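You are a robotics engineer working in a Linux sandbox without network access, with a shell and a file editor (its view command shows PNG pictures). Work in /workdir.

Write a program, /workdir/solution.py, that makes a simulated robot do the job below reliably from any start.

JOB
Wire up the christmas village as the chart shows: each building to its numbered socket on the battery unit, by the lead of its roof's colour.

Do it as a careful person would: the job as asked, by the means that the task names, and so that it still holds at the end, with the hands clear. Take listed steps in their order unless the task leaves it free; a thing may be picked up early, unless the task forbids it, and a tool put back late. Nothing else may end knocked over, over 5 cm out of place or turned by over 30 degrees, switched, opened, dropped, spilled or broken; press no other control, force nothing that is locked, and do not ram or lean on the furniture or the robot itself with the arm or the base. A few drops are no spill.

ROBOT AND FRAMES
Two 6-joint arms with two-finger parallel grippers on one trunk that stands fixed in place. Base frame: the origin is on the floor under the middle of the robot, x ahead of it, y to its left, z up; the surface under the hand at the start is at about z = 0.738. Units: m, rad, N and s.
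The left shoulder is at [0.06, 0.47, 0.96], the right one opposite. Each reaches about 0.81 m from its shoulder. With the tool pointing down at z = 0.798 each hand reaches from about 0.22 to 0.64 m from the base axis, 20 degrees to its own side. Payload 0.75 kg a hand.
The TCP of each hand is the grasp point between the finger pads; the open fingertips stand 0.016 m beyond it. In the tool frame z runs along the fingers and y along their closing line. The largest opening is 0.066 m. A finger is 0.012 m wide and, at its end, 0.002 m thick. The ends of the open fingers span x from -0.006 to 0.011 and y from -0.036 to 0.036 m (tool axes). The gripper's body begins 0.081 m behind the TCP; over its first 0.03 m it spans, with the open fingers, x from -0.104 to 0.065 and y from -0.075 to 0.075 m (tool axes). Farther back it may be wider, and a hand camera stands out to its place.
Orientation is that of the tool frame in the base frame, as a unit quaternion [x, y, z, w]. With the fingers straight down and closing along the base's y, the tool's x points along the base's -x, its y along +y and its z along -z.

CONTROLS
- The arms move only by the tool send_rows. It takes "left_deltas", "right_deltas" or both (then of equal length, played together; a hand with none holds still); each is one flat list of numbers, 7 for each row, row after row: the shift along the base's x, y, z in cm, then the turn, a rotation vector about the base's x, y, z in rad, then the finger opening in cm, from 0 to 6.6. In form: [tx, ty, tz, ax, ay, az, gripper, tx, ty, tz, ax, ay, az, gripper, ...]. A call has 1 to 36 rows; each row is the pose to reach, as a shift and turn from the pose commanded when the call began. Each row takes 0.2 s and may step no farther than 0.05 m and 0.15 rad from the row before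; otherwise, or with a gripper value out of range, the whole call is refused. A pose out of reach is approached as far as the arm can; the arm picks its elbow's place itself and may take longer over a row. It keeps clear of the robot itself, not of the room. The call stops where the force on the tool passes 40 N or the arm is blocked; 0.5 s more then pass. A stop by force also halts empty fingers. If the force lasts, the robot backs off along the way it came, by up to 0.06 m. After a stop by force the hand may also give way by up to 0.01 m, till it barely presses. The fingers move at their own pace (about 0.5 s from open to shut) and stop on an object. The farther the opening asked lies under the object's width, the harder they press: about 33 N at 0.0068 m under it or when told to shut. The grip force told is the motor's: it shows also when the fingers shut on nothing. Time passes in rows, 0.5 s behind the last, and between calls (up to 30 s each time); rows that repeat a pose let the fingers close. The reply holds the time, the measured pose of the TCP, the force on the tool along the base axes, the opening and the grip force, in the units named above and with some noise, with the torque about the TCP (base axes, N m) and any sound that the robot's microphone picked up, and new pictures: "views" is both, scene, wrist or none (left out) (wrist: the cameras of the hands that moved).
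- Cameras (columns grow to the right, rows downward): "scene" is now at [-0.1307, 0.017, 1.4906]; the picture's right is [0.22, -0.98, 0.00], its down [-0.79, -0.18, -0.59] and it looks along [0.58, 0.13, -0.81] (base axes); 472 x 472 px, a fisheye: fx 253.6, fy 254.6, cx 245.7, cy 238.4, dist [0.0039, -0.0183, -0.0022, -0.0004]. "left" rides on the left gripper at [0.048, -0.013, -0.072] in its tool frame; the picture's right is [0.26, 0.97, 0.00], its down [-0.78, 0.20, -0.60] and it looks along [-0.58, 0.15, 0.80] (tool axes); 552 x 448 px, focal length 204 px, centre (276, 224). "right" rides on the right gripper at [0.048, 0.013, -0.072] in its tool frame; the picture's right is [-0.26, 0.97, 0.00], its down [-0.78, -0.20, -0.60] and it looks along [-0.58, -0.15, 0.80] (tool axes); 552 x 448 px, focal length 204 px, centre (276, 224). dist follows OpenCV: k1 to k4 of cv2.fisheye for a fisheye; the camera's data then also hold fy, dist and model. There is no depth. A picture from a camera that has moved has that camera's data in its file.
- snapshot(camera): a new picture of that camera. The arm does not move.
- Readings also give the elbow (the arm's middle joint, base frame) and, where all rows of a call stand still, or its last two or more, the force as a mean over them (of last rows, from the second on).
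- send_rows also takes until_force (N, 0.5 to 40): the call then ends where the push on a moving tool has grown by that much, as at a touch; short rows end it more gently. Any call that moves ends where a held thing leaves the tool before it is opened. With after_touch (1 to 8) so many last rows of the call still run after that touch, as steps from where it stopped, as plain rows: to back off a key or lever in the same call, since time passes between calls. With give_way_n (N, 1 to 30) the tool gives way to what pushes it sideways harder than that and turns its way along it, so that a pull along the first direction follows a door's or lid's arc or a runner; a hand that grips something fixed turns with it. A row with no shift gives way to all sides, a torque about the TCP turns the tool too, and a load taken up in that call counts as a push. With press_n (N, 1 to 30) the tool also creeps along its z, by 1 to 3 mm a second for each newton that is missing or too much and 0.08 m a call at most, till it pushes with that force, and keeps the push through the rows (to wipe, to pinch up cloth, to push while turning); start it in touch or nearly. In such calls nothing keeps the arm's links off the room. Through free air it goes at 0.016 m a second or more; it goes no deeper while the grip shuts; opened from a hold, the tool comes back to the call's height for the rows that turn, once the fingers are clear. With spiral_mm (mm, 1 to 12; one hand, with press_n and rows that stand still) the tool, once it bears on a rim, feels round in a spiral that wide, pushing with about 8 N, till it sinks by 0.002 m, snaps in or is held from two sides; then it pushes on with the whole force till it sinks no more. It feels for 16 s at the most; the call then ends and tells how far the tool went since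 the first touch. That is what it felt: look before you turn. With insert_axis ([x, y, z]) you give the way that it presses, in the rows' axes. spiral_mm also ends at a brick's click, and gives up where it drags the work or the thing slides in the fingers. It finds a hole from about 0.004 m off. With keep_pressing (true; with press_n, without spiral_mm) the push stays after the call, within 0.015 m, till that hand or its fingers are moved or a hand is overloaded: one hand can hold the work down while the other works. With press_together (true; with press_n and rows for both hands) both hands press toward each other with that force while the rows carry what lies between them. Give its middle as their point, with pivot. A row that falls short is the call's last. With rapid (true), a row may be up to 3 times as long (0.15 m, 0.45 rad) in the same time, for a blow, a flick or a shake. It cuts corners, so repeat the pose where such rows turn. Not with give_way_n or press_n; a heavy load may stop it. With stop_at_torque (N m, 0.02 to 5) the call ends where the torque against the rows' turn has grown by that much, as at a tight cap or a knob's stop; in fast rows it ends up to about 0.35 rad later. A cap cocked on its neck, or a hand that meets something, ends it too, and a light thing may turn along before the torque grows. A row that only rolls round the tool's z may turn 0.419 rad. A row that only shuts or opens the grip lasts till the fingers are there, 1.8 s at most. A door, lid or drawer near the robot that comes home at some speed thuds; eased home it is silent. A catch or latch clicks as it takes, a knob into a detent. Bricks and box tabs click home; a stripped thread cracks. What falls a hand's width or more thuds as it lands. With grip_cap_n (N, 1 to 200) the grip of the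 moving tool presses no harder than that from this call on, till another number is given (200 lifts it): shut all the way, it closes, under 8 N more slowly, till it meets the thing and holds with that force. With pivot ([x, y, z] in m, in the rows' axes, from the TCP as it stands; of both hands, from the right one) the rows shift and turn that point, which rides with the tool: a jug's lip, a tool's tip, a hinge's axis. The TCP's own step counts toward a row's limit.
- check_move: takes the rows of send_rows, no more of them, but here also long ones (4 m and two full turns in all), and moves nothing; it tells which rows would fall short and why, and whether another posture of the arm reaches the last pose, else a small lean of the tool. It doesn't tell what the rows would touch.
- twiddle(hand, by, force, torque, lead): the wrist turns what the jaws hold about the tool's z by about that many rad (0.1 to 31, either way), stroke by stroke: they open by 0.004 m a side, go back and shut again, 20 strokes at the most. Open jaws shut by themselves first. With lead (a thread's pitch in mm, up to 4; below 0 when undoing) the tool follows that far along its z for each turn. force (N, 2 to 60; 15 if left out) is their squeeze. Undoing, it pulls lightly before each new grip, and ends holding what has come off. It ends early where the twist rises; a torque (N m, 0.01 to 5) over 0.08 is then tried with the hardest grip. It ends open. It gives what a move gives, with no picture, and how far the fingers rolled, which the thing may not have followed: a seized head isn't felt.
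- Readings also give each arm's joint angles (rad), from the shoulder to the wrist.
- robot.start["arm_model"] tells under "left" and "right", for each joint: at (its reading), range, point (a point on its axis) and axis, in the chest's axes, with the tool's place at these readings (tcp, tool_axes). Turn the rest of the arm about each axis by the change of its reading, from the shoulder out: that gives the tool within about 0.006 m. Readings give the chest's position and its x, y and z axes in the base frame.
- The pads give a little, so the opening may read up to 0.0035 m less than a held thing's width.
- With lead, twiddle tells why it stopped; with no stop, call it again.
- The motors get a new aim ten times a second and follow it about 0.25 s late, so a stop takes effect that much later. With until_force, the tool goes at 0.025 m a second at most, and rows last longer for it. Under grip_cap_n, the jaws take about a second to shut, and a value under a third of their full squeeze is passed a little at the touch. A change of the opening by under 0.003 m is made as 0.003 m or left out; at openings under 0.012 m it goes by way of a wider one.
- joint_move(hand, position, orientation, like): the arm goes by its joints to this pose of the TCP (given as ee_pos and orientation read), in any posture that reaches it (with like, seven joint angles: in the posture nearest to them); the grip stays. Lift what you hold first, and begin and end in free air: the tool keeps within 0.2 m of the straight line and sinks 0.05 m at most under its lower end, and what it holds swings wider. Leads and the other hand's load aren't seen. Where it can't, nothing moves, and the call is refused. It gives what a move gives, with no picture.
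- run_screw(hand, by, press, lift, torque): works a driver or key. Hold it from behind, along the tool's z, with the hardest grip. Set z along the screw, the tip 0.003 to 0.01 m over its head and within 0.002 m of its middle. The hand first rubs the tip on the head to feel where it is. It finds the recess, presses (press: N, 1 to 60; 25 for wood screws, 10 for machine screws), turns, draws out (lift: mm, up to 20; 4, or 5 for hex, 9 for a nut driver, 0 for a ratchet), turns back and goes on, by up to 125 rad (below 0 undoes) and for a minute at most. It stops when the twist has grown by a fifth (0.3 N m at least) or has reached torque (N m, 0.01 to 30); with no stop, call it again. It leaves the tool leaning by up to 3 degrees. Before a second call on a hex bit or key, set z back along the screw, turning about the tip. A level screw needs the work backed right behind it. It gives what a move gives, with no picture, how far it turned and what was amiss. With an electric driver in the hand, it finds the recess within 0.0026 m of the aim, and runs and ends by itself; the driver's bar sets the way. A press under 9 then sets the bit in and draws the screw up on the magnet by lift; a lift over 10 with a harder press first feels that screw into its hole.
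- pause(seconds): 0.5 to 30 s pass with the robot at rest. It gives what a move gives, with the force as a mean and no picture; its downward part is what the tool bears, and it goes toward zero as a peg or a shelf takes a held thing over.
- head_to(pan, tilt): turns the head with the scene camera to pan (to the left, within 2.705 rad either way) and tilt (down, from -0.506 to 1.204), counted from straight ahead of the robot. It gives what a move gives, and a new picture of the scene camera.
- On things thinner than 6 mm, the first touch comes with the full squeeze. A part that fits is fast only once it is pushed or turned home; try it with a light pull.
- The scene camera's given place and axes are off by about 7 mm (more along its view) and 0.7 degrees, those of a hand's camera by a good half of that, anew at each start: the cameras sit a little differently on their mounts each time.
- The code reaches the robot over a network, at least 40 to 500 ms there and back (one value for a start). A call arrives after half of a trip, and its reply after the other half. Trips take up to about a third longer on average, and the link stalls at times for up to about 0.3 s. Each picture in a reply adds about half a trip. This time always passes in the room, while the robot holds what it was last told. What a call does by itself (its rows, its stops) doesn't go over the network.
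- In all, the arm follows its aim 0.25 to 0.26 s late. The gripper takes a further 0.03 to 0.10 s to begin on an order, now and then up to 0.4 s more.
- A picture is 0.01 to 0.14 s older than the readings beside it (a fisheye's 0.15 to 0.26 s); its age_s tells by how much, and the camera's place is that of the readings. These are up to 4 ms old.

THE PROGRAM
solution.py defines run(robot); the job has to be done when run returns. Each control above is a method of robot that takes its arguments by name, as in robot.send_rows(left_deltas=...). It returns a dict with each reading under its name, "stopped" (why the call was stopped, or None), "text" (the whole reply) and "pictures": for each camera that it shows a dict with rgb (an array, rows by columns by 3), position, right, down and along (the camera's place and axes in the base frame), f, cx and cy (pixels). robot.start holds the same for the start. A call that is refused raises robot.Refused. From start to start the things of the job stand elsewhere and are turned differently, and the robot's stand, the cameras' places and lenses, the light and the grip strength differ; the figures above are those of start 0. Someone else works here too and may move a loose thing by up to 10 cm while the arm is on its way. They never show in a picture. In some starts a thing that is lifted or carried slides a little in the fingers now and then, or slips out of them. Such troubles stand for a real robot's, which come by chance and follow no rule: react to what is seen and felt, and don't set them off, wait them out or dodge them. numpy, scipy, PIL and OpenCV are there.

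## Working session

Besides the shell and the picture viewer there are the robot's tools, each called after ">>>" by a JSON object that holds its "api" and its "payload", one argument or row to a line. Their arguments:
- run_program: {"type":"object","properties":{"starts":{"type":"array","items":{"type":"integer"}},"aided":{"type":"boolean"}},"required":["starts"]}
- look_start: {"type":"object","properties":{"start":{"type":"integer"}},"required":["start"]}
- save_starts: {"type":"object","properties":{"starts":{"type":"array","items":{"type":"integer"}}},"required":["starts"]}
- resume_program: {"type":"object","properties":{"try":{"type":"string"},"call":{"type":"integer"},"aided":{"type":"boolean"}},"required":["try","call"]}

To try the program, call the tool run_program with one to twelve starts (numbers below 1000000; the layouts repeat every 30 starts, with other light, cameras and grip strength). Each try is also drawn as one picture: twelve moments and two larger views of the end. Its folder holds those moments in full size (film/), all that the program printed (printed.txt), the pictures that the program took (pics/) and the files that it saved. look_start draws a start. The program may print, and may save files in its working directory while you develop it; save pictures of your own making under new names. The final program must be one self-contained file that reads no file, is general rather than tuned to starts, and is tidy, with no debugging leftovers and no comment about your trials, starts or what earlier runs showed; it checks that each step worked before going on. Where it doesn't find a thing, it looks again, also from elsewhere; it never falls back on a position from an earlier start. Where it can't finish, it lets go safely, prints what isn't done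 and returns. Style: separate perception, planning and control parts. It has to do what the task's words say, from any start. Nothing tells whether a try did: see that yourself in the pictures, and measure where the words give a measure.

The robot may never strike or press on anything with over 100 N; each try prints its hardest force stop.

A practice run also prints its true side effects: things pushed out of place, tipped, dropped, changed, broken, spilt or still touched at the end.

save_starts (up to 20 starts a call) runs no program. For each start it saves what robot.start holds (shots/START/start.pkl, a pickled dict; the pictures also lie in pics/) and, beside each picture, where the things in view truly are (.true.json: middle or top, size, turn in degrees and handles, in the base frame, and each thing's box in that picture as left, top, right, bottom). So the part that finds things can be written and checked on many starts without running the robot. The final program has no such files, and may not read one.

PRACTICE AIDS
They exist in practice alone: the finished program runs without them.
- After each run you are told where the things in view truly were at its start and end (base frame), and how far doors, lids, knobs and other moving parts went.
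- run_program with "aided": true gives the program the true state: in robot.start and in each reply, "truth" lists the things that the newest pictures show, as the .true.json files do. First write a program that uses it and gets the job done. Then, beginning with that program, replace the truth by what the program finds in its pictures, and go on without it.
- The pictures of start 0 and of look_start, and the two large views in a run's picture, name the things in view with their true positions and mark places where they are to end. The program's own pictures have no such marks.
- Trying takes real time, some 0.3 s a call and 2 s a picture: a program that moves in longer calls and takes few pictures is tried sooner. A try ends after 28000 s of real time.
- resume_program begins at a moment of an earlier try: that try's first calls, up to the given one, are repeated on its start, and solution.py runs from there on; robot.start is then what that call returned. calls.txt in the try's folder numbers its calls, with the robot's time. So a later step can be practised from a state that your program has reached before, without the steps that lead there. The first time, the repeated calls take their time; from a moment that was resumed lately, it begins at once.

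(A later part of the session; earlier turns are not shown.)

```bash
cd /workdir; cat src/00_header.py src/10_geometry.py src/20_model.py src/30_cameras.py
```

```text
"""Wire up the christmas village as its chart shows.

The head camera finds the battery unit. Each arm then calibrates its joints and its camera on
the unit's markings, and the hand cameras read the chart and find the buildings and the plugs.
Every lead goes into its building first and into its numbered socket afterwards.

Parts: geometry, models, perception, planning, control, the job. Units: m, rad, N.
"""
from collections import Counter
from dataclasses import dataclass, field, replace
from functools import cached_property, lru_cache, partial
from itertools import combinations, product

import cv2
import numpy as np
from scipy.optimize import least_squares
from scipy.spatial.transform import Rotation
# ----------------------------------------------------------------------------
# Geometry and kinematics
# ----------------------------------------------------------------------------

UP = np.array([0.0, 0.0, 1.0])
SIDE = {"left": 1.0, "right": -1.0}
JOINTS = [0, 1, 3, 4, 5, 6]                 # the moving ones of the seven readings
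UPPER_ARM = np.array([0.05955, 0.0, 0.3])
FOREARM = 0.3
WRIST_TO_TCP = 0.1997
WRIST_REACH = 0.604
TOOL_IN_WRIST = np.array([[0.0, 0, 1], [0, 1, 0], [-1, 0, 0]])


def unit(v):
    v = np.asarray(v, float)
    return v / np.linalg.norm(v, axis=-1, keepdims=True)


def turn(rotvec):
    return cv2.Rodrigues(np.asarray(rotvec, float))[0]


def rotvec_of(matrix):
    return Rotation.from_matrix(matrix).as_rotvec()


def heading(yaw):
    return np.array([np.cos(yaw), np.sin(yaw), 0.0])


def yaw_of(v):
    return float(np.arctan2(v[1], v[0]))


def wrap(angle):
    return (angle + np.pi) % (2 * np.pi) - np.pi


def ramp(value, none, full, least=0.0):
    """The share, from least to 1, of the way from none to full at which a value lies."""
    return np.clip((value - none) / (full - none), least, 1)


def angle_between(a, b):
    return float(np.arccos(np.clip(unit(a) @ unit(b), -1, 1)))


def frame_from(z, x):
    """The rotation with this z axis whose x axis is nearest to the given one."""
    z = unit(z)
    x = unit(x - z * (x @ z))
    return np.column_stack([x, np.cross(z, x), z])


class Pose:
    """A rigid frame: origin p, axes in the columns of R."""

    def __init__(self, p, R=None):
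        self.p = np.array(p, float)
        self.R = np.eye(3) if R is None else np.array(R, float)

    @staticmethod
    def level(p, yaw):
        return Pose(p, turn(UP * yaw))

    def __mul__(self, other):
        return Pose(self.p + self.R @ other.p, self.R @ other.R)

    def inverse(self):
        return Pose(-self.R.T @ self.p, self.R.T)

    def to_world(self, points):
        return np.asarray(points, float) @ self.R.T + self.p

    def to_local(self, points):
        return (np.asarray(points, float) - self.p) @ self.R

    def shifted(self, by):
        return Pose(self.p + by, self.R)

    def toward(self, other, share):
        """The pose that lies this share of the way to the other one."""
        return Pose(self.p + share * (other.p - self.p),
                    turn(share * rotvec_of(other.R @ self.R.T)) @ self.R)

    @property
    def yaw(self):
        return yaw_of(self.R[:, 0])


class Kinematics:
    """Waist, shoulder, elbow and a spherical wrist."""

    def __init__(self, hand, model, chest):
        self.sign = -SIDE[hand]
        self.shoulder = np.array(model["point"][1]) + np.round(chest, 3)
        self.limits = np.array(model["range"])[JOINTS]

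    def chain(self, q):
        """The tool's pose, and each joint's axis and place."""
        s = self.sign
        waist = turn([0, 0, s * q[0]])
        upper = waist @ turn([0, q[1], 0])
        fore = upper @ turn([0, q[2] - np.pi / 2, 0])
        rolled = fore @ turn([s * q[3], 0, 0])
        bent = rolled @ turn([0, q[4], 0])
        elbow = self.shoulder + upper @ UPPER_ARM
        wrist = elbow + fore[:, 0] * FOREARM
        tool = Pose(wrist + bent[:, 0] * WRIST_TO_TCP, bent @ turn([s * q[5], 0, 0]) @ TOOL_IN_WRIST)
        axes = [s * UP, waist[:, 1], waist[:, 1], s * fore[:, 0], rolled[:, 1], s * bent[:, 0]]
        places = [self.shoulder, self.shoulder, elbow, wrist, wrist, wrist]
        return tool, np.array(axes), np.array(places)

    def forward(self, q):
        return self.chain(q)[0]

    def jacobian(self, q, point):
        """How a point that rides with the tool moves with each joint (3 x 6)."""
        _, axes, places = self.chain(q)
        return np.cross(axes, point - places).T

    def _reach(self, point, tip):
        """Waist, shoulder and elbow that bring a tip (in the forearm's frame) nearest to a point."""
        v = point - self.shoulder
        out = np.sqrt(max(v[0]**2 + v[1]**2 - tip[1]**2, 1e-6))
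        upper, fore = np.linalg.norm(UPPER_ARM), np.hypot(tip[0], tip[2])
        span = np.clip(np.hypot(out, v[2]), abs(upper - fore) + 0.01, upper + fore - 0.001)
        rise = np.arctan2(v[2], out) + np.arccos((upper**2 + span**2 - fore**2) / (2 * upper * span))
        fold = np.arccos((span**2 - upper**2 - fore**2) / (2 * upper * fore))
        slant = np.arctan2(UPPER_ARM[2], UPPER_ARM[0])
        return [self.sign * (yaw_of(v) - np.arctan2(tip[1], out)), slant - rise,
                fold + np.arctan2(tip[2], tip[0]) - slant + np.pi / 2]

    def placed(self, point, wrist):
        """The posture with these wrist angles that brings the TCP nearest to a point."""
        hand = turn([self.sign * wrist[0], 0, 0]) @ turn([0, wrist[1], 0])[:, 0]
        return np.r_[self._reach(point, hand * WRIST_TO_TCP + [FOREARM, 0, 0]), wrist]

    def stretch(self, pose):
        """How far the wrist is from the shoulder."""
        return np.linalg.norm(pose.p - pose.R[:, 2] * WRIST_TO_TCP - self.shoulder)

    def postures(self, pose):
        """The two elbow-up postures that reach a pose (none if out of reach), limits aside."""
        s = self.sign
        if not 0.15 < self.stretch(pose) < WRIST_REACH:
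            return []
        arm = self._reach(pose.p - pose.R[:, 2] * WRIST_TO_TCP, [FOREARM, 0, 0])
        fore = turn(UP * s * arm[0]) @ turn([0, arm[1] + arm[2] - np.pi / 2, 0])
        m = fore.T @ pose.R @ TOOL_IN_WRIST.T
        bend = np.arccos(np.clip(m[0, 0], -1, 1))
        return [np.array([*arm, s * np.arctan2(k * m[1, 0], -k * m[2, 0]), k * bend,
                          s * np.arctan2(k * m[0, 1], k * m[0, 2])]) for k in (1, -1)]

    def nearest(self, pose, like):
        """The posture for a pose that continues from the given one."""
        found = [like + wrap(q - like) for q in self.postures(pose)]
        return min(found, key=lambda q: np.abs(q - like).sum(), default=None)

    def margin(self, q):
        return float(np.minimum(q - self.limits[:, 0], self.limits[:, 1] - q).min())
# ----------------------------------------------------------------------------
# Models of the hand and of the things
# ----------------------------------------------------------------------------

TABLE_GUESS = 0.74                          # only to begin the search for the true height
SOCKETS = 6
SOCKET_PITCH = 0.04
RING_RADIUS, HOLE_RADIUS = 0.0092, 0.0035
DIGIT_OFFSET = -0.029                       # from a socket toward the unit's front
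UNIT_HEIGHT, BASE_HEIGHT, HOUSE_HEIGHT, CHART_HEIGHT = 0.036, 0.018, 0.16, 0.3
CHART_SLOPE = np.radians(55)
PLUG_RADIUS, BODY_HALF, PLUG_HALF = 0.006, 0.013, 0.023     # pin and cord sleeve end at PLUG_HALF
COLOURS = {"red": (0.95, 0.29, 0.28), "orange": (1.1, 0.65, 0.35), "yellow": (1.15, 1.08, 0.48),
           "green": (0.4, 0.74, 0.42), "blue": (0.38, 0.57, 0.94), "purple": (0.62, 0.4, 0.78)}   # shares of white
WIDE_OPEN = 0.066

# Cross-sections in the tool frame: z, x from, x to, y from, y to (fingers: y from the pad).
FINGER = np.array([[0.0155, -0.0015, 0.0085, 0, 0.002], [-0.042, -0.0135, 0.022, 0, 0.023],
                   [-0.055, -0.016, 0.030, 0, 0.027], [-0.081, -0.010, 0.024, 0, 0.027]])
HAND_PARTS = [[[-0.081, -0.030, 0.035, -0.075, 0.075], [-0.115, -0.030, 0.035, -0.075, 0.075]],
              [[-0.095, -0.103, -0.030, -0.022, 0.022], [-0.135, -0.118, -0.030, -0.022, 0.022]],
              [[-0.070, 0.040, 0.056, -0.028, 0.028], [-0.082, 0.035, 0.067, -0.028, 0.028],
               [-0.100, 0.035, 0.060, -0.028, 0.028]],
              [[-0.115, -0.050, 0.035, -0.035, 0.035], [-0.235, -0.055, 0.035, -0.035, 0.035]]]


def finger_sections(opening, side):
    return np.c_[FINGER[:, :3], side * (FINGER[:, 3:] + opening / 2)]


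def outline_points(sections, step):
    """Points all over the skin of a body that is given by rectangular cross-sections."""
    def spread(a, b):
        return np.linspace(a, b, 2 + int(np.max(np.abs(b - a)) / step))

    sections, points = np.array(sections), []
    for near, far in zip(sections, sections[1:]):
        for z, x0, x1, y0, y1 in spread(near, far):
            points += [(x, y, z) for x in spread(x0, x1) for y in spread(y0, y1)
                       if x in (x0, x1) or y in (y0, y1) or z == sections[0, 0]]
    return np.array(points)


@lru_cache(maxsize=None)
def hand_points(opening):
    fingers = [outline_points(finger_sections(opening, side), 0.008) for side in (1, -1)]
    return np.vstack(fingers + [outline_points(part, 0.018) for part in HAND_PARTS])


@dataclass
class Block:
    """An upright obstacle: its extent along x and y of a level frame, and its top's height."""
    frame: Pose
    x: tuple
    y: tuple
    top: float

    def beside(self, points):
        local = self.frame.to_local(points)[..., :2]
        return np.maximum([self.x[0], self.y[0]] - local, local - [self.x[1], self.y[1]])

    def covers(self, points, margin=0.0):
        return self.beside(points).max(-1) < margin

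    def distance(self, points):
        gaps = np.concatenate([self.beside(points), points[..., 2:] - self.top], -1)
        return np.linalg.norm(np.maximum(gaps, 0), axis=-1) + np.minimum(gaps.max(-1), 0)


def socket_places():
    """The sockets in the battery unit's frame (x to its back, y to its left), number 1 first."""
    return np.outer((SOCKETS - 1) / 2 - np.arange(SOCKETS), [0, SOCKET_PITCH, 0])


def mark_places():
    """The rings and then the digits, in the battery unit's frame."""
    return np.vstack([socket_places(), socket_places() + [DIGIT_OFFSET, 0, 0]])


@dataclass(eq=False)
class Plug:
    colour: str
    middle: np.ndarray
    axis: np.ndarray                                # toward the pin
    score: float = 0.0
    seen_from: np.ndarray = field(default=None, repr=False)

    def carried(self, frame):
        """The plug in the outer frame, where it is given in this one."""
        return Plug(self.colour, frame.to_world(self.middle), frame.R @ self.axis, self.score)

    @property
    def tip(self):
        return self.middle + PLUG_HALF * self.axis

    def lies_as(self, other, within):
        return np.linalg.norm(self.middle - other.middle) < within and angle_between(self.axis, other.axis) < 0.35

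    def block(self):
        return Block(Pose.level(self.middle, yaw_of(self.axis)), (-0.02, 0.02), (-0.004, 0.004), self.middle[2] + 0.004)


@dataclass(frozen=True)
class End:
    """One of the twelve connections to make."""
    colour: str
    at_unit: bool

    def __str__(self):
        return f"{self.colour} lead at the {'battery unit' if self.at_unit else 'building'}"


@dataclass
class Village:
    """What is known of the things on the table."""
    table: float = TABLE_GUESS
    unit: Pose = None                               # on top, in the middle of the row of sockets
    face: np.ndarray = None                         # the markings on the unit's top
    buildings: dict = field(default_factory=dict)   # by colour: at the socket, x toward the house
    chart: list = None                              # the colour for each of the unit's sockets
    loose: list = field(default_factory=list)       # plugs, as they were last seen lying
    seated: set = field(default_factory=set)        # ends
    unsnapped: set = field(default_factory=set)     # those of them that were not heard to go home

    def socket(self, end):
        if end.at_unit:
            return self.unit * Pose(socket_places()[self.chart.index(end.colour)])
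        return self.buildings[end.colour]

    def flats(self):
        """What a plug can lie on."""
        return [Block(self.unit, (-1, 1), (-1, 1), self.table),
                Block(self.unit, (-0.044, 0.036), (-0.125, 0.125), self.table + UNIT_HEIGHT),
                *(Block(frame, (-0.022, 0.102), (-0.05, 0.05), self.table + BASE_HEIGHT)
                  for frame in self.buildings.values())]

    def flat_under(self, place):
        return max((flat for flat in self.flats() if flat.covers(place)), key=lambda flat: flat.top)

    def lying(self, plug):
        """The plug set level on what is under it, or None if it hangs or leans."""
        height = self.flat_under(plug.middle).top + PLUG_RADIUS
        if plug.middle[2] > height + 0.007 or abs(plug.axis[2]) > 0.3:
            return None
        return Plug(plug.colour, np.r_[plug.middle[:2], height], heading(yaw_of(plug.axis)), plug.score)

    def uprights(self):
        """The houses, the seated plugs and the chart."""
        row = Pose([np.median([frame.p[0] for frame in self.buildings.values()]), 0, 0])
        sockets = [self.socket(end) for end in self.seated]
        width = (-PLUG_RADIUS, PLUG_RADIUS)
        return [*(Block(frame, (0.03, 0.102), (-0.046, 0.046), self.table + HOUSE_HEIGHT)
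                  for frame in self.buildings.values()),
                *(Block(socket, width, width, socket.p[2] + BODY_HALF + PLUG_HALF) for socket in sockets),
                Block(row, (0.15, 1), (-1, 1), self.table + CHART_HEIGHT)]

    def blocks(self):
        """All obstacles; until the buildings are found, generous steps over where they may be."""
        if self.buildings:
            return self.flats() + self.uprights()
        ahead = Pose([self.unit.p[0] if self.unit else 0.4, 0, 0])
        return [Block(ahead, (-1, 1), (-1, 1), self.table + 0.07),
                Block(ahead, (0.06, 1), (-1, 1), self.table + HOUSE_HEIGHT + 0.01),
                Block(ahead, (0.22, 1), (-1, 1), self.table + CHART_HEIGHT)]
# ----------------------------------------------------------------------------
# Perception: pictures and calibration
# ----------------------------------------------------------------------------

def tone(ratio):
    """Colours, given in shares of white, on a scale on which light and shade count for little."""
    level = np.log(ratio + 0.07)
    return level - 0.55 * level.mean(-1, keepdims=True)


def chroma(ratio):
    """Colours as complex numbers: the angle is the hue, the size the vividness."""
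    ratio = np.asarray(ratio)
    return ratio @ np.exp(2j * np.pi / 3 * np.arange(3)) / (ratio.max(-1) + 0.07)


def hue(ratio):
    return np.angle(chroma(ratio))


def tint(ratio):
    """Colours on a scale on which hue counts most, and gloss hardly at all."""
    wheel = chroma(ratio)
    wheel = 2 * wheel / np.maximum(abs(wheel), 0.3)
    return np.stack([wheel.real, wheel.imag, 0.6 * np.log(ratio.max(-1) + 0.07)], -1).astype(np.float32)


def colour_name(ratio):
    """The lead colour that is nearest in hue to a colour, given in shares of white."""
    return min(COLOURS, key=lambda name: abs(wrap(hue(ratio) - hue(COLOURS[name]))))


def coloured(ratio, name):
    """Which of these colours, given in shares of white, are of a lead's colour."""
    return ((abs(wrap(hue(ratio) - hue(COLOURS[name]))) < np.radians(25 if name in ("green", "purple") else 12))
            & (np.ptp(ratio, axis=-1) > 0.5 * np.ptp(COLOURS[name])))


class Calibration:
    """How far an arm's joints and its camera's mount are off from what is read."""
    SPREAD = np.array([0.03, 0.015, 0.015, 0.06, 0.06, 0.06] + [0.004] * 3 + [0.007] * 3)

    def __init__(self, kinematics):
        self.kinematics = kinematics
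        self.values = np.zeros(12)
        self.white = np.full(3, 200.0)

    @property
    def offsets(self):
        return self.values[:6]

    @property
    def mount(self):
        return Pose(self.values[6:9], turn(self.values[9:]))

    def true(self, angles, read):
        """Where a frame on the hand is that is read so at these joint readings."""
        forward = self.kinematics.forward
        return forward(angles + self.offsets) * forward(angles).inverse() * read


class Lens:
    def __init__(self, picture):
        self.size = np.array(picture["rgb"].shape[1::-1])
        self.focal = np.array([picture["f"], picture.get("fy", picture["f"])])
        self.centre = np.array([picture["cx"], picture["cy"]]) - 0.5
        self.fisheye = picture["dist"] if picture.get("model") == "fisheye" else None

    def pixels(self, local):
        if self.fisheye is None:
            return self.centre + self.focal * local[..., :2] / np.maximum(local[..., 2:], 1e-3)
        off = np.maximum(np.linalg.norm(local[..., :2], axis=-1, keepdims=True), 1e-9)
        angle = np.arctan2(off, local[..., 2:])
        bent = angle * np.polyval([*self.fisheye[::-1], 1], angle**2)
        return self.centre + self.focal * local[..., :2] * bent / off

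    def free_of_fingers(self, mount, opening, margin=0.002):
        """A mask of the pixels that the fingers leave free."""
        mask = np.ones(self.size[::-1], np.uint8)
        for side in (1, -1):
            sections = finger_sections(opening, side) + margin * np.array([1, -1, 1, -side, side])
            for k in range(len(sections) - 1):
                local = mount.to_local(outline_points(sections[k:k + 2], 0.01))
                pixels = self.pixels(local[local[:, 2] > 0.003])
                cv2.fillConvexPoly(mask, cv2.convexHull(pixels.astype(np.int32)), 0)
        return mask


def camera_pose(picture):
    axes = np.column_stack([picture["right"], picture["down"], picture["along"]])
    return Pose(picture["position"], Rotation.from_matrix(axes).as_matrix())


class View:
    """A picture and where it was taken from; a hand's view follows that hand's calibration."""

    def __init__(self, picture, calibration=None, angles=None, free=None):
        self.rgb = picture["rgb"].astype(np.float32)
        self.lens = Lens(picture)
        self.read = camera_pose(picture)
        self.calibration, self.angles = calibration, angles
        self.free = np.ones(self.rgb.shape[:2], np.uint8) if free is None else free

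    @property
    def camera(self):
        if self.calibration is None:
            return self.read
        return self.calibration.true(self.angles, self.read) * self.calibration.mount

    @property
    def white(self):
        return self.calibration.white

    @cached_property
    def tint(self):
        return tint(self.rgb / self.white)

    @cached_property
    def vividness(self):
        return abs(chroma(self.rgb / self.white)).astype(np.float32)

    def shows(self, points):
        return sample(self.free, self.pixels(points).reshape(1, -1, 2), cv2.BORDER_CONSTANT).all()

    def pixels(self, points):
        return self.lens.pixels(self.camera.to_local(points))


def sample(image, pixels, border=cv2.BORDER_REPLICATE):
    """The image's values at a two-dimensional array of pixels."""
    return cv2.remap(image, np.clip(pixels, -9, 9999).astype(np.float32), None, cv2.INTER_LINEAR, borderMode=border)


class Patch:
    """A view laid flat onto a plane: rows run along the plane's x, columns along its y."""

    def __init__(self, view, plane, half_x, half_y, cell):
        self.plane, self.cell = plane, cell
        self.middle = np.round(np.array([half_x, half_y]) / cell).astype(int)
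        self.points = self.place(np.moveaxis(np.indices(2 * self.middle + 1), 0, -1))
        pixels = view.pixels(self.points)
        self.rgb = sample(view.rgb, pixels)
        self.seen = sample(view.free, pixels, cv2.BORDER_CONSTANT) > 0

    def place(self, cells):
        return self.plane.p + (np.asarray(cells) - self.middle) * self.cell @ self.plane.R[:, :2].T

    def cells(self, points):
        return self.plane.to_local(points)[..., :2] / self.cell + self.middle

    def stencil(self, radius, yaw=0.0):
        """The x and y of a square of cells about its middle, in axes turned by yaw."""
        n = int(np.ceil(radius / self.cell))
        x, y = np.mgrid[-n:n + 1, -n:n + 1] * self.cell
        return x * np.cos(yaw) + y * np.sin(yaw), y * np.cos(yaw) - x * np.sin(yaw)


def likeness(image, pattern):
    """The normalised correlation of a pattern with an image, at each of the image's cells."""
    padded = np.pad(image, [(n // 2, n // 2) for n in pattern.shape], mode="edge")
    return cv2.matchTemplate(padded.astype(np.float32), pattern.astype(np.float32), cv2.TM_CCOEFF_NORMED)


def mean_over(image, shape):
    """The image's mean over a shape that is laid on each cell."""
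    return cv2.filter2D(image.astype(np.float32), -1, (shape / shape.sum()).astype(np.float32),
                        borderType=cv2.BORDER_REPLICATE)


def peaks(score, least, apart):
    """The cells of the local maxima, best first."""
    highest = cv2.dilate(score, np.ones((2 * apart + 1,) * 2, np.uint8))
    cells = np.argwhere((score >= highest) & (score > least))
    return cells[np.argsort(-score[tuple(cells.T)])]


@dataclass
class Sighting:
    """Where a view shows some named marks that lie at one height over the table."""
    view: View
    names: list
    height: float
    places: np.ndarray

    def __post_init__(self):
        self.pixels = self.view.pixels(self.places)


def adjust(sightings, table):
    """Fit calibrations, table height and marks to all sightings; the calibrations are updated.

    Returns the table's height, the marks' places by name, and each sighting's misfit in pixels.
    """
    calibrations = list(dict.fromkeys(s.view.calibration for s in sightings))
    marks = {name: np.r_[place[:2], s.height] for s in sightings for name, place in zip(s.names, s.places)}
    rows = [[list(marks).index(name) for name in s.names] for s in sightings]
    first, count = np.array(list(marks.values())), 12 * len(calibrations)

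    def apply(x):
        for calibration, values in zip(calibrations, x[:count].reshape(-1, 12)):
            calibration.values = values * Calibration.SPREAD
        return first + np.c_[x[count + 1:].reshape(-1, 2) * 0.01, np.full(len(first), table + x[count] * 0.01)]

    def misfits(x):
        places = apply(x)
        return [(s.view.pixels(places[row]) - s.pixels).ravel() for s, row in zip(sightings, rows)]

    start = np.concatenate([c.values / Calibration.SPREAD for c in calibrations] + [np.zeros(1 + 2 * len(first))])
    best = least_squares(lambda x: np.concatenate(misfits(x) + [x[:count + 1]]), start,
                         loss="soft_l1", f_scale=1.0, xtol=1e-5, ftol=1e-5).x
    return (table + best[count] * 0.01, dict(zip(marks, apply(best))),
            np.array([np.sqrt(np.mean(m**2)) for m in misfits(best)]))
```

```bash
cd /workdir; cat src/40_planning.py src/42_grasps.py
```

```text
# ----------------------------------------------------------------------------
# Planning: postures, routes and places to look from
# ----------------------------------------------------------------------------

JOINT_MARGIN = 0.1
MOST_STRETCH = 0.596
LEAST_BEND = 0.25                           # rows can't follow a wrist that is nearly straight
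FOREARM_RADIUS = 0.045
GAZE = unit([0.0, -0.62, 1.0])              # in the camera's frame, into the part free of fingers


class Planner:
    """Chooses one arm's motions among the known obstacles. Postures are true joint angles."""

    def __init__(self, arm, village):
        self.arm, self.village, self.kinematics = arm, village, arm.kinematics
        shoulder = Pose(self.kinematics.shoulder)
        self.body = [Block(shoulder, (-1, 0.123), (-2, 2), shoulder.p[2] - 0.128),      # the plate under the arms
                     Block(shoulder, (-0.1, 0.1), (-0.11, 0.11), shoulder.p[2] + 0.04)]

    def margin(self, q):
        return self.kinematics.margin(q - self.arm.calibration.offsets)

    def postures(self, pose, any_bend=False):
        return [q for q in self.kinematics.postures(pose) if self.margin(q) > JOINT_MARGIN
                and (any_bend or q[4] > LEAST_BEND) and self.kinematics.stretch(pose) < MOST_STRETCH]

    def clearance(self, q, opening, blocks):
        """The least distance of the hand and the forearm from the obstacles."""
        tool, _, places = self.kinematics.chain(q)
        hand, forearm = tool.to_world(hand_points(opening)), np.linspace(places[2], places[3], 10)
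        points = np.vstack([hand, forearm])
        radii = np.r_[np.zeros(len(hand)), np.full(len(forearm), FOREARM_RADIUS)]
        lowest = (points[:, 2] - radii).min()
        read = self.kinematics.forward(q - self.arm.calibration.offsets).to_world(hand_points(opening))
        return min([(block.distance(points) - radii).min() for block in blocks if block.top > lowest - 0.05]
                   + [2 * block.distance(read).min() for block in self.body] + [0.05])

    def legs(self, start, goal, stray, depth=4):
        """Postures between which even joint motion keeps the TCP near the straight line."""
        forward = self.kinematics.forward
        middle = (forward(start).p + forward(goal).p) / 2
        off = forward((start + goal) / 2).p - middle
        if depth == 0 or (np.linalg.norm(off) < stray and off[2] > -0.03):
            return [goal]
        halfway = self.kinematics.placed(middle, (start + goal)[3:] / 2)
        return self.legs(start, halfway, stray, depth - 1) + self.legs(halfway, goal, stray, depth - 1)

    def route(self, goal, held):
        """A clear way from the present posture; with a plug in the hand it keeps near the straight line."""
        start, blocks, opening = self.arm.posture, self.village.blocks(), self.arm.opening
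        stray, room = (0.03, 0.04) if held else (0.1, 0.03)
        ends = [(self.kinematics.forward(q).p, q[3:]) for q in (start, goal)]
        wanted = min(room, *(self.clearance(q, opening, blocks) - 0.003 for q in (start, goal)))
        heights = max(place[2] for place, _ in ends) + np.array([-1, 0, 0.04, 0.08, 0.13, 0.2])
        best = (-np.inf, None)
        for height, share in product(heights, (1, 0.3)):
            stops = [start, *(self.kinematics.placed(np.r_[place[:2], height], wrist)
                              for place, wrist in ends if height > place[2] + 0.01), goal]
            path = [q for a, b in zip(stops, stops[1:]) for q in self.legs(a, b, stray * share)]
            swept = np.vstack([np.linspace(a, b, 2 + int(effort(a, b) / 0.12)) for a, b in zip([start] + path, path)])
            clearance = min(self.clearance(q, opening, blocks) for q in swept[1:])
            if min(map(self.margin, path)) < 0.02:
                continue
            if clearance >= wanted:
                return path
            best = max(best, (clearance, path), key=lambda option: option[0])
        return best[1] if best[0] > min(0, wanted) else None

    def rest_posture(self):
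        """Fingers down, close before the shoulder: clear of the table, the other arm and the head's view."""
        place = self.kinematics.shoulder + [0.24, 0.03 * SIDE[self.arm.hand], 0.09]
        return self.kinematics.postures(Pose(place, frame_from(-UP, -heading(0))))[0]

    def viewpoints(self, points, directions, distances, any_bend=False):
        """Postures from which the open hand's camera sees all the points."""
        target, blocks, mount = np.mean(points, 0), self.village.blocks(), self.arm.mount
        free, aimed = self.arm.free_pixels(WIDE_OPEN), frame_from(GAZE, np.array([1.0, 0, 0])).T
        found = []
        for direction, distance, spin in product(directions, distances, np.radians(np.arange(0, 360, 30))):
            axes = frame_from(direction, heading(0.1)) @ turn(UP * spin) @ aimed
            camera = Pose(target - direction * distance, axes)
            tool = camera * mount.inverse()
            pixels = self.arm.lens.pixels(camera.to_local(points)).astype(int)
            if tool.R[2, 2] > -0.15 or (pixels < 8).any() or (pixels >= self.arm.lens.size - 8).any():
                continue
            if free[pixels[:, 1], pixels[:, 0]].all() and self.in_front(tool):
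                found += [q for q in self.postures(tool, any_bend) if self.clearance(q, WIDE_OPEN, blocks) > 0.02]
        return found

    def in_front(self, tool):
        """Whether the hand and wrist keep well away from the robot's own trunk and shoulder."""
        ends = np.array([tool.p, tool.p - tool.R[:, 2] * WRIST_TO_TCP]) - self.kinematics.shoulder
        return ends[:, 0].min() > 0.08 and np.linalg.norm(ends[:, :2], axis=1).min() > 0.2


def looking_down(azimuths, dips):
    """Directions of view for all pairs of these angles, given in degrees."""
    return [heading(a) * np.cos(d) - UP * np.sin(d) for a, d in product(np.radians(azimuths), np.radians(dips))]


def effort(a, b):
    """About how long it takes from one posture to another."""
    return float(np.linalg.norm((a - b) * [2, 2, 2, 1, 1, 1]))


def varied(postures, start, count):
    """Some postures that differ as much as can be, in an order that makes a short tour."""
    weighted = np.array(postures) * [3, 3, 3, 1, 1.5, 0.7]
    chosen = [int(np.argmin([effort(q, start) for q in postures]))]
    while len(chosen) < min(count, len(postures)):
        chosen.append(int(np.linalg.norm(weighted[:, None] - weighted[chosen], axis=-1).min(1).argmax()))
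    tour = [start] + [postures[i] for i in chosen]
    for _, (i, j) in product(range(4), combinations(range(1, len(tour) + 1), 2)):
        other = tour[:i] + tour[i:j][::-1] + tour[j:]
        if sum(map(effort, other, other[1:])) < sum(map(effort, tour, tour[1:])):
            tour = other
    return tour[1:]
# ----------------------------------------------------------------------------
# Planning: how to take a plug and how to put it in
# ----------------------------------------------------------------------------
# The fingers take a lying plug from behind, at a slant. Tipped by a right angle, the hand then
# holds it pin down, with the camera looking at pin and socket.

FINGERTIP = np.array([FINGER[0, 1], 0, FINGER[0, 0]])       # the edge that touches the table
DIPS = np.radians([48, 53, 57])
SKEWS = np.radians([0, 13, -13, 26, -26])
LEANS = np.radians([0, 18, -18])
RELEASE_OPENING = 0.024
TETHER = 0.36                               # how far from its seated end a lead's other plug may be laid

# The room for a move: clearance from obstacles, stretch of the arm, bend of the wrist, margin of the joints.
AMPLE, SCANT = np.array([0.01, 0.568, 0.45, 0.12]), np.array([0.001, MOST_STRETCH, LEAST_BEND, 0.06])
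RISKS = np.array([4.5, 2.5, 1.6, 3.5])


@dataclass
class Grasp:
    """The fingers' slant below the level, and their turn against the plug, which shutting undoes."""
    dip: float
    skew: float = 0.0
    sense: int = 1                          # -1 if they come from the pin's side
    lean: float = 0.0                       # to one side, about the plug's axis

    @property
    def opening(self):
        return 0.026 + 0.01 * abs(self.skew) - 0.014 * abs(self.lean)

    def held(self, colour):
        axis = np.array([np.sin(self.dip), 0, np.cos(self.dip)])
        return Plug(colour, FINGERTIP + PLUG_RADIUS * np.cross([0, 1, 0], axis) + 0.0005 * axis, self.sense * axis)

    def pose(self, plug, back=0.0, up=0.0):
        along = self.sense * heading(yaw_of(plug.axis) + self.skew)
        axes = turn(self.lean * along) @ frame_from(along * np.cos(self.dip) - UP * np.sin(self.dip), UP)
        up += abs(self.lean) * self.opening / 2
        back *= self.sense * heading(yaw_of(plug.axis))
        return Pose(plug.middle - axes @ self.held(plug.colour).middle - back + up * UP, axes)

    def way(self, plug):
        return [self.pose(plug, 0.03, 0.055), self.pose(plug, 0, 0.018), self.pose(plug)]


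PLUGGING_GRASPS = [Grasp(dip, skew) for dip, skew in product(DIPS, SKEWS)]
MOVING_GRASPS = [Grasp(*kind) for kind in product(np.radians([48, 66, 84]), SKEWS, (1, -1), LEANS)]


@dataclass
class Insertion:
    """The direction in which the fingers lean while they put a plug in."""
    azimuth: float

    def pose(self, held, hole, back=0.0, up=0.0):
        """With the pin's tip so far before and over the hole."""
        along = heading(self.azimuth)
        axes = frame_from(-UP, along) @ frame_from(held.axis, UP).T
        return Pose(hole - back * along + up * UP - axes @ held.tip, axes)

    def way(self, held, hole):
        return [self.pose(held, hole, 0.04, 0.06), self.pose(held, hole, 0, 0.045),
                self.pose(held, hole, 0, BODY_HALF - PLUG_HALF)]


@dataclass
class Option:
    """A grasp or an insertion, the posture in which it begins, and how poor a choice it is."""
    move: object
    posture: np.ndarray
    cost: float


class PlugPlanner(Planner):
    def __init__(self, arm, village):
        super().__init__(arm, village)
        self.tried, self.failed = [], []    # postures in which moves of this attempt, and of failed ones, began

    def rated(self, move, way, opening, blocks, cost, tightest=1.0):
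        """The options for going along these poses in free space."""
        stretch = max(self.kinematics.stretch(pose) for pose in way)
        if stretch > WRIST_REACH - 0.003 or not all(map(self.in_front, way)):
            return []
        first = self.kinematics.postures(way[0])[0]
        path = [self.kinematics.nearest(pose, first) for pose in way]
        room = np.array([AMPLE[0], stretch, min(q[4] for q in path), min(map(self.margin, path))])
        if ((AMPLE - room) / (AMPLE - SCANT)).max() < tightest:
            room[0] = min(self.clearance(q, opening, blocks) for q in path)
        tightness = np.maximum((AMPLE - room) / (AMPLE - SCANT), 0)
        risk = tightness @ RISKS + 2 * sum(effort(first, q) < 0.2 for q in self.failed)
        return [Option(move, first, cost + risk)] if tightness.max() < tightest else []

    def obstacles(self, place, give):
        """The obstacles, with the top at this place lowered, as the fingertips are meant to come near it."""
        top = self.village.flat_under(place).top
        return [replace(block, top=top - give) if block.top == top and block.covers(place) else block
                for block in self.village.blocks()]

    def round_plug(self, plug):
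        return self.obstacles(plug.middle, 0.01) + [other.block() for other in self.village.loose if other.score > SURE
                                                    and np.linalg.norm(other.middle - plug.middle) > 0.01]

    def grasps(self, plug, grasps):
        blocks = self.round_plug(plug)
        return [option for grasp in grasps for option in self.rated(
            grasp, grasp.way(plug), grasp.opening, blocks, 5 * abs(grasp.skew) + 12 * abs(grasp.lean))]

    def can_slide(self, plug, grasp, back):
        """Whether the fingers can go along the table between a plug and so far behind it."""
        way = [grasp.pose(plug, share * back, 0.003) for share in (1, 0.5)]
        return bool(self.rated(grasp, way, grasp.opening, self.round_plug(plug), 0))

    def run_up(self, plug, grasp, cords):
        """How far behind a plug the fingers should land, to slide under the cords that cross it."""
        return next((back for back in np.arange(0, 0.05, 0.004) if not np.any(abs(cords + back + 0.003) < 0.011)
                     and self.can_slide(plug, grasp, back)), 0.0)

    def insertions(self, held, socket, tightest=1.0):
        blocks = self.obstacles(socket.p, 0.004)
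        insertions = [Insertion(socket.yaw + aside) for aside in np.radians(np.arange(-88, 89, 4))]
        return [option for insertion in insertions for option in self.rated(
            insertion, insertion.way(held, socket.p), RELEASE_OPENING, blocks,
            (insertion.azimuth - socket.yaw)**2, tightest)]

    def grasps_for(self, plug, socket):
        """The grasps after which this arm can put the plug into the socket, at the cost of both."""
        grasps = self.grasps(plug, PLUGGING_GRASPS)
        after = {dip: self.insertions(Grasp(dip).held(plug.colour), socket) for dip in {g.move.dip for g in grasps}}
        return [replace(grasp, cost=grasp.cost + 8 * (grasp.move.dip - DIPS[0])
                        + min(cost_from(grasp.posture, option) for option in after[grasp.move.dip]))
                for grasp in grasps if after[grasp.move.dip]]

    def difficulty(self, end):
        """The cost of this arm's best insertion at an end; infinite if it has none."""
        return min((option.cost for dip in DIPS[::2]
                    for option in self.insertions(Grasp(dip).held(end.colour), self.village.socket(end))), default=np.inf)

    def laying(self, colour, grasp, taker):
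        """A free place on the table for the held plug, best one where the other planner's arm (or this) can take it."""
        village, here = self.village, self.arm.pose.p
        anchors = [village.socket(end).p for end in village.seated if end.colour == colour]
        others = village.blocks()[1:] + [plug.block() for plug in village.loose if plug.score > SURE]
        places = [np.array([village.unit.p[0] + x, village.unit.p[1] + y, village.table + PLUG_RADIUS])
                  for x, y in product(np.arange(-0.12, 0.07, 0.02), np.arange(-0.3, 0.31, 0.03))]
        places = [place for place in places if all(block.distance(place) > 0.04 for block in others)
                  and all(np.linalg.norm(place - anchor) < TETHER for anchor in anchors)]

        def toil(place):
            """Near places are better, and those in front, away from the cords between unit and buildings."""
            return 10 * np.linalg.norm(place - here) + 20 * max(0, place[0] - village.unit.p[0] + 0.06)

        found = []
        for place in sorted(places, key=toil):
            for yaw in np.radians(np.arange(0, 360, 20)):
                plug = Plug(colour, place, heading(yaw), 1.0)
                bend = sum(angle_between(plug.axis, place - anchor)**2 for anchor in anchors)
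                for option in self.grasps(plug, [grasp]):
                    taking = min((other.cost for other in taker.grasps(plug, PLUGGING_GRASPS[:1])), default=30)
                    found.append((cost_from(self.arm.posture, option) + taking + toil(place) + bend, plug, option))
            if sum(cost < 30 for cost, _, _ in found) > 40:
                break
        return min(found, key=lambda entry: entry[0])[1:] if found else None


def cost_from(posture, option):
    return option.cost + 0.6 * effort(posture, option.posture)


def cheapest(options, posture):
    return min(options, key=lambda option: cost_from(posture, option), default=None)


def working_order(village):
    """One side of the table after the other, each from its farthest lead on, so that few cords fall on loose plugs."""
    def turn_of(colour):
        reach = max((plug.middle[0] for plug in village.loose if plug.colour == colour and plug.score > SURE), default=0)
        return village.unit.to_local(village.buildings[colour].p)[1] > 0, -reach

    return [End(colour, at_unit) for colour, at_unit in product(sorted(village.buildings, key=turn_of), (False, True))]


def next_end(pending, village, arms):
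    """The first of these ends whose plug won't stand in the way to a building that still needs its own."""
    def difficulty(end, seated):
        return min(PlugPlanner(arm, replace(village, seated=seated)).difficulty(end) for arm in arms)

    def in_the_way(end):
        return end.at_unit and any(difficulty(other, village.seated | {end}) > max(3, difficulty(other, village.seated) + 1)
                                   for other in pending if not other.at_unit)

    return next(end for end in pending if not in_the_way(end))
```

```bash
cd /workdir; cat src/50_control.py src/55_handling.py
```

```text
# ----------------------------------------------------------------------------
# Control: one arm
# ----------------------------------------------------------------------------

class Setback(Exception):
    """A step did not work out; the job may try it another way."""


# By how much a joint's aim has to lead it: against the weight (per metre of lever), and against friction.
SAG = np.array([0, 0.041, 0.032, 0.075, 0.065, 0])
FRICTION = np.array([0.0045, -0.001, 0.007, 0.002, 0.001, 0.005])
LOAD_FRICTION = np.array([0, 0.028, 0, 0.02, 0.01, 0])
COMPLIANCE = np.array([0.009, 0.0042, 0.0044, 0.014, 0.0125, 0.09])     # and against a torque, per N m
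CIRCLING = (0.6, 1, 1, 1, 1, 1, 1, 0.8, 0.6, 0.3)
ROW_SHIFT, ROW_TURN, ROWS_PER_CALL = 0.048, 0.145, 36


class Arm:
    """Moves one arm through true postures, and keeps track of what its motors aim at."""

    def __init__(self, robot, hand):
        self.robot, self.hand = robot, hand
        self.kinematics = Kinematics(hand, robot.start["arm_model"][hand], robot.start["chest position"])
        self.calibration = Calibration(self.kinematics)
        self.snapped = False
        self.note(robot.start)
        picture = robot.start["pictures"][hand]
        self.lens, self.nominal_mount = Lens(picture), self.read.inverse() * camera_pose(picture)
        self.opening = WIDE_OPEN
        self.aim, self.aim_known = self.read, True

    def note(self, reply):
        self.reply = reply
        self.snapped |= "snap" in str(reply.get("heard"))
        self.angles = np.array(self.reading("joint angles"))[JOINTS]
        self.read = Pose(self.reading("ee_pos"), Rotation.from_quat(self.reading("orientation")).as_matrix())

    def reading(self, name):
        return self.reply[f"{self.hand}_{name}"]

    @property
    def posture(self):
        return self.angles + self.calibration.offsets

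    @property
    def pose(self):
        return self.calibration.true(self.angles, self.read)

    @property
    def mount(self):
        return self.nominal_mount * self.calibration.mount

    def free_pixels(self, opening):
        return self.lens.free_of_fingers(self.mount, opening)

    def look(self):
        picture = self.robot.snapshot(camera=self.hand)["pictures"][self.hand]
        return View(picture, self.calibration, self.angles, self.free_pixels(self.reading("grip_width")))

    def lag(self, angles):
        """The lead that holds each joint, and how much more it takes to move it."""
        tool = self.kinematics.forward(angles)
        levers = self.kinematics.jacobian(angles, tool.p - 0.1 * tool.R[:, 2])[2]
        return SAG * levers, FRICTION + LOAD_FRICTION * abs(levers)

    def strain(self, force):
        """The lead of each joint that makes the fingertips push with this force."""
        return COMPLIANCE * (force @ self.kinematics.jacobian(self.angles, self.read.to_world(FINGERTIP)))

    def send(self, aims):
        """Play aims for the motors, split into rows and calls of allowed length."""
        rows = []
        for a, b in zip([self.aim] + aims, aims):
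            steps = 1 + int(max(np.linalg.norm(b.p - a.p) / ROW_SHIFT,
                                np.linalg.norm(rotvec_of(b.R @ a.R.T)) / ROW_TURN))
            rows += [a.toward(b, (i + 1) / steps) for i in range(steps)]
        for first in range(0, len(rows), ROWS_PER_CALL):
            part = rows[first:first + ROWS_PER_CALL]
            deltas = [[*100 * (row.p - self.aim.p), *rotvec_of(row.R @ self.aim.R.T), 100 * self.opening] for row in part]
            self.note(self.robot.send_rows(**{f"{self.hand}_deltas": np.round(deltas, 6).ravel().tolist()}))
            self.aim = part[-1]
            self.check_arrival()

    def check_arrival(self):
        trouble = self.reply["stopped"] or next((key for key in self.reply if "out of reach" in key), None)
        if trouble:
            NOTE("TROUBLE", trouble, self.reading("contact_force"))
            self.aim, self.aim_known = self.kinematics.forward(self.angles + self.lag(self.angles)[0]), False
            raise Setback(f"the {self.hand} arm did not arrive: {trouble}")

    def leading(self, angles, direction):
        sag, friction = self.lag(angles)
        return angles + sag + 0.8 * friction * np.sign(direction)

    def swing(self, angles):
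        """Let the robot find its own way by the joints: only so can the wrist bend to its other side."""
        aim = self.kinematics.forward(angles)
        try:
            self.note(self.robot.joint_move(hand=self.hand, position=aim.p.tolist(),
                                            orientation=Rotation.from_matrix(aim.R).as_quat().tolist(),
                                            like=np.insert(angles, 2, 0).tolist()))
        except self.robot.Refused as refusal:
            raise Setback(f"the {self.hand} arm can't go there: {refusal}") from None
        self.aim, self.aim_known = aim, True
        self.check_arrival()

    def travel(self, path):
        """Go with even joint motion from one posture to the next."""
        stops = [self.angles] + [posture - self.calibration.offsets for posture in path]
        aims = []
        for a, b in zip(stops, stops[1:]):
            if min(abs(a[4]), b[4] * np.sign(a[4])) < LEAST_BEND / 2:
                self.send(aims)
                self.swing(self.leading(b, b - a))
                aims = []
            else:
                aims += [self.kinematics.forward(self.leading(angles, b - a))
                         for angles in np.linspace(a, b, 2 + int(effort(a, b) / 0.16))[1:]]
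        self.send(aims)
        if not self.aim_known:
            self.swing(self.leading(stops[-1], stops[-1] - self.angles))
        self.note(self.robot.pause(seconds=0.5))

    def glide(self, goal, pace=0.012):
        """Go straight to a pose near by, at so many metres a row."""
        start, nearest = self.pose, self.kinematics.nearest
        swing = np.linalg.norm(rotvec_of(goal.R @ start.R.T))
        count = 1 + int(max(np.linalg.norm(goal.p - start.p) / pace, swing / 0.07))
        path = [nearest(start.toward(goal, k / count), self.posture) for k in range(count + 1)]
        if any(q is None for q in path):
            raise Setback(f"it is out of the {self.hand} arm's reach")
        aimed, (sag, friction) = nearest(self.aim, self.angles), self.lag(self.angles)
        lead = np.zeros(6) if aimed is None else np.clip(aimed - self.angles - sag, -1.3 * friction, 1.3 * friction)
        moving, aims = np.ptp(path, axis=0) > 0.0006, []
        for before, q in zip(path, path[1:]):
            angles = self.angles + q - path[0]
            (sag, friction), direction = self.lag(angles), np.sign(q - before)
            lead = np.where(moving, direction * np.maximum(friction, direction * lead), lead)
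            aims.append(self.kinematics.forward(angles + sag + lead))
        self.send(aims + aims[-1:] * 2)
        NOTE("  glide", np.round((goal.p - start.p) * 1e3, 1), np.round((self.pose.p - goal.p) * 1e3, 1), self.reading("mean force"), self.reply.get("heard") or "")

    def bear(self, push, circle=0.0, aside=0.0):
        """Bear down with so many newtons, and with a force aside; a circling aim makes friction let go."""
        (sag, friction), strain = self.lag(self.angles), self.strain(aside - push * UP)
        eased = self.angles + sag + friction * np.sign(np.round(strain / 0.004))
        share = next((share for share in np.arange(1, 0, -0.05) if self.kinematics.margin(eased + share * strain) > 0.005), 0)
        aim = self.kinematics.forward(eased + share * strain)
        self.send([aim.shifted(circle * share * heading(step * np.pi / 3))
                   for step, share in enumerate(CIRCLING) if circle] + [aim] * 3)

    def touch_down(self, goal, within):
        """Lower the hand to about a pose, in small steps, till it rests lightly on something."""
        self.glide(goal.shifted(within * UP), 0.005)
        for _ in range(3 + int(2 * within / 0.003)):
            height = self.pose.p[2]
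            self.glide(Pose(np.r_[goal.p[:2], height - 0.003], goal.R), 0.002)
            if self.reading("mean force")[2] > 4.5 or height - self.pose.p[2] < 0.001:
                height = self.pose.p[2]
                give = self.kinematics.jacobian(self.angles, self.read.p)[2] @ self.strain(UP)
                self.bear(0.0055 / give)
                if height - self.pose.p[2] < 0.0023:
                    return
        raise Setback(f"the {self.hand} hand felt nothing under it")

    def grip(self, opening):
        self.opening = opening
        self.send([self.aim] * 3)

    def holds_plug(self):
        return self.opening == 0 and abs(self.reading("grip_width") - 0.0108) < 0.002
# ----------------------------------------------------------------------------
# Control: one hand at work
# ----------------------------------------------------------------------------

# Where the pin is while the hole is looked at: before, over and beside it. The last three are for when cords hide it.
SIGHTING_STATIONS = [(0.04, 0.06, 0), (0, 0.045, 0), (0, 0.012, 0), (0.015, 0.03, 0), (0, 0.06, 0.02), (0, 0.06, -0.02)]
OVER_SHOULDER = 0.019                       # the held pin's height at which the fingertips are over a half seated plug's body
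RIGHTING = 2000                             # N for each metre that the pushing hand has drifted


class Hand:
    """Looks at things with one arm, takes plugs, lays them down and plugs them in."""

    def __init__(self, arm, village):
        self.arm, self.village = arm, village
        self.planner = PlugPlanner(arm, village)
        self.grasp = self.held = None
        self.parked = False
        self.middles_seen = [0.0]           # where, between the fingers, the camera has shown held plugs

    def go(self, posture):
        path = self.planner.route(posture, self.held)
        if path is None:
            raise Setback(f"there is no clear way for the {self.arm.hand} arm")
        self.parked = False
        self.arm.travel(path)
        NOTE(" go", self.arm.hand, len(path), np.round(np.degrees(posture)))

    def begin(self, option):
        self.planner.tried.append(option.posture)
        self.go(option.posture)

    def park(self):
        if not self.parked:
            self.go(self.planner.rest_posture())
            self.parked = True

    def look_at(self, points, directions, distances):
        """A view of all these points, or None."""
        postures = self.planner.viewpoints(points, directions, distances)
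        if not postures:
            return None
        self.go(min(postures, key=lambda q: effort(q, self.arm.posture)))
        if self.arm.opening != WIDE_OPEN:
            self.arm.grip(WIDE_OPEN)
        return self.arm.look()

    def pick(self, plug, option):
        arm, grasp, crossed = self.arm, option.move, False
        NOTE("PICK", arm.hand, plug, np.degrees([grasp.dip, grasp.skew, grasp.lean]), option.cost)
        arm.grip(grasp.opening)
        self.begin(option)
        if self.village.lying(plug):
            plug, crossed = self.come_down_on(plug, grasp)
        else:
            for up in (0.018, 0.004, 0):
                arm.glide(grasp.pose(plug, 0, up), 0.006)
        arm.grip(0)
        NOTE("  shut", arm.reading("grip_width"), arm.reading("finger_force"), np.round((arm.pose.p - grasp.pose(plug).p) * 1e3, 1))
        if not arm.holds_plug():
            KEEP("miss", arm.look(), plug=plug)
            raise Setback(f"the fingers did not get the {plug.colour} plug alone")
        self.grasp = Grasp(np.arctan2(-arm.pose.R[2, 2], arm.pose.R[2, 0]), 0, grasp.sense)
        self.held = self.grasp.held(plug.colour)
        if crossed and self.planner.can_slide(plug, grasp, 0.035):
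            arm.glide(grasp.pose(plug, 0.035, 0.008), 0.006)
        arm.glide(grasp.way(plug)[0])
        self.check_grip(arm.look())

    def come_down_on(self, plug, grasp):
        """Set the open fingers down round a lying plug; gives that as last seen, and whether cords cross it."""
        arm = self.arm
        view = arm.look()
        found = refind_plug(view, plug)
        KEEP("pick", view, plug=plug, found=found)
        if found is None:
            raise Setback(f"the {plug.colour} plug is not where it was seen")
        cords = cords_beside(view, Pose.level(found.middle + 0.004 * UP, yaw_of(grasp.sense * found.axis)))
        back = self.planner.run_up(found, grasp, cords)
        NOTE("  SHOVEL" if back else "  refound", back, np.round((found.middle - plug.middle) * 1e3, 1), round(found.score, 2), np.round(cords[::3] * 1e3))
        arm.glide(grasp.pose(found, back, 0.018))
        plug = refind_plug(arm.look(), found) or found
        if back:
            arm.touch_down(grasp.pose(plug, back), 0.005)
            rest = arm.pose.p[2] - grasp.pose(plug).p[2]
            arm.glide(grasp.pose(plug, 0, rest + 0.003), 0.004)
            arm.touch_down(grasp.pose(plug, 0, rest), 0.003)
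        else:
            arm.touch_down(grasp.pose(plug), 0.005)
        return plug, np.any(abs(cords) < PLUG_HALF)

    def check_grip(self, view):
        if not self.arm.holds_plug():
            KEEP("lost", view)
            raise Setback(f"the {self.held.colour} plug slipped")
        self.held = held_plug(view, self.arm.mount, self.held)
        self.middles_seen.append(self.held.middle[1])
        self.held.middle[1] = np.median(self.middles_seen)
        NOTE("  held", np.round(self.held.middle * 1e3, 1), round(np.degrees(np.arctan2(self.held.axis[0], self.held.axis[2])), 1), round(self.held.score, 2))
        KEEP("held", view, held=self.held, pose=self.arm.pose)

    def lay(self, taker):
        """Put the held plug down where that hand can take it."""
        arm = self.arm
        laying = self.planner.laying(self.held.colour, self.grasp, taker.planner)
        if laying is None:
            raise Setback("there is no room to lay the plug down")
        plug, option = laying
        NOTE("LAY", arm.hand, plug)
        self.begin(option)
        arm.glide(option.move.pose(plug, 0, 0.018))
        arm.touch_down(option.move.pose(plug), 0.005)
        self.village.loose.insert(0, plug)
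        self.let_go()

    def let_go(self):
        arm = self.arm
        arm.bear(0)
        arm.grip(RELEASE_OPENING)
        self.held = None
        arm.glide(arm.pose.shifted(0.025 * UP - 0.05 * arm.pose.R[:, 2]))

    def plug_in(self, end):
        arm = self.arm
        insertion, view = self.approach(end)
        hole = self.close_in(insertion, self.village.socket(end).p, view)
        arm.snapped = False
        for ahead in (-0.0005, -0.0028, 0.002):
            if self.enter(insertion, hole + ahead * heading(insertion.azimuth)):
                break
            arm.bear(0)
            arm.glide(arm.pose.shifted(0.008 * UP), 0.004)
            self.check_grip(arm.look())
        else:
            raise Setback("the pin did not find the socket")
        self.seat(insertion, hole)
        self.let_go()
        view = arm.look()
        KEEP("seated", view, hole=hole, end=end)
        if not (arm.snapped or plug_stands_in(view, hole, end.colour)) or sight_hole(view, hole, 0.004, 0.85) is not None:
            raise Setback("the plug did not stay in its socket")
        self.village.seated.add(end)
        if not arm.snapped:
            self.village.unsnapped.add(end)

    def approach(self, end):
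        """Bring the plug before its socket, also if that has been moved; gives the insertion and a view."""
        for _ in range(3):
            option = cheapest(self.planner.insertions(self.held, self.village.socket(end)), self.arm.posture)
            if option is None:
                break
            NOTE("INSERT", end, self.village.socket(end).p, round(np.degrees(option.move.azimuth)), option.cost)
            self.begin(option)
            view = self.arm.look()
            if follow_socket(view, self.village, end) < 2 * NOTABLE_SHIFT:
                return option.move, view
            NOTE("MOVED", end)
        raise Setback(f"the {self.arm.hand} hand can't bring the plug to its socket")

    def close_in(self, insertion, hole, view):
        """Bring the pin near the hole, looking at both on the way, and from aside if need be; gives the hole's place."""
        arm, rays, level = self.arm, [], hole[2]
        across = heading(insertion.azimuth + np.pi / 2)
        for count, (back, up, aside) in enumerate(SIGHTING_STATIONS):
            if count:
                arm.glide(insertion.pose(self.held, hole + aside * across, back, up))
                view = arm.look()
            self.check_grip(view)
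            seen = sight_hole(view, hole, 0.007 if rays else 0.014)
            KEEP("hole", view, hole=hole, seen=seen)
            if seen is not None:
                rays.append((view.camera.p, seen))
                NOTE("  hole", np.round((seen - hole) * 1e3, 1), np.round(crossing(rays, level) * 1e3, 1))
                hole = crossing(rays, level)
            if count >= 2 and len(rays) >= 2:
                break
        if not rays:
            raise Setback("the socket is not to be seen")
        if count > 2:
            arm.glide(insertion.pose(self.held, hole, 0, 0.03))
            arm.glide(insertion.pose(self.held, hole, 0, 0.012))
        return hole

    def tip_from(self, hole):
        return self.arm.pose.to_world(self.held.tip) - hole

    def enter(self, insertion, hole):
        """Set the pin on the hole and work it in; tells whether it has gone in."""
        arm = self.arm
        for up in (0.007, 0.0045, 0.003, 0.003, 0.003):
            arm.glide(insertion.pose(self.held, hole, 0, up), 0.002)
            if up <= 0.003 and np.hypot(*self.tip_from(hole)[:2]) < 0.0007:
                break
        for up in (0, -0.002, -0.004):
            arm.glide(insertion.pose(self.held, hole, 0, up), 0.0015)
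            if self.tip_from(hole)[2] - up > 0.0012:
                break
        touched = self.tip_from(hole)[2]
        for push in (4, 6.5, 9, 9):
            arm.bear(push, 0.002)
            if self.tip_from(hole)[2] < max(-0.0032, touched - 0.003):
                break
        entered = self.tip_from(hole)[2] < max(-0.0022, touched - 0.002)
        NOTE("  ENTER", entered, push, round(touched * 1e3, 1), np.round(self.tip_from(hole) @ turn(UP * insertion.azimuth) * 1e3, 1), _tilt(self))
        KEEP("entered", None, hole=hole, held=self.held, pose=arm.pose, arm=arm.hand, azimuth=insertion.azimuth)
        return entered

    def seat(self, insertion, hole):
        """Push the plug home; if it slides in the fingers instead, they press on its shoulder."""
        arm = self.arm
        self.push(0.008)
        for _ in range(2):
            if arm.snapped:
                return
            arm.grip(RELEASE_OPENING)
            for pace in (0.006, 0.002):
                arm.glide(insertion.pose(self.grasp.held(self.held.colour), hole, 0, OVER_SHOULDER), pace)
            arm.grip(0)
            NOTE("  SHOULDER", arm.reading("grip_width"))
            KEEP("shoulder", arm.look())
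            if arm.reading("grip_width") > 0.001:
                self.push(0.016)

    def push(self, depth):
        """Push down ever harder, without drifting aside, till the plug snaps in or the hand has sunk so far."""
        arm, start = self.arm, self.arm.pose.p
        for push in range(5, 36, 3):
            drift = arm.pose.p - start
            if arm.snapped or drift[2] < -depth:
                break
            arm.bear(push, aside=np.clip(-RIGHTING * drift * [1, 1, 0], -5, 5))
            NOTE("  press", push, np.round((arm.pose.p - start) * 1e3, 1), arm.reading("mean force"), _tilt(self), arm.reading("grip_width"))
        arm.bear(0)
        NOTE("  HOME", arm.snapped, push - 3, np.round((arm.pose.p - start) * 1e3, 1), _tilt(self))
```

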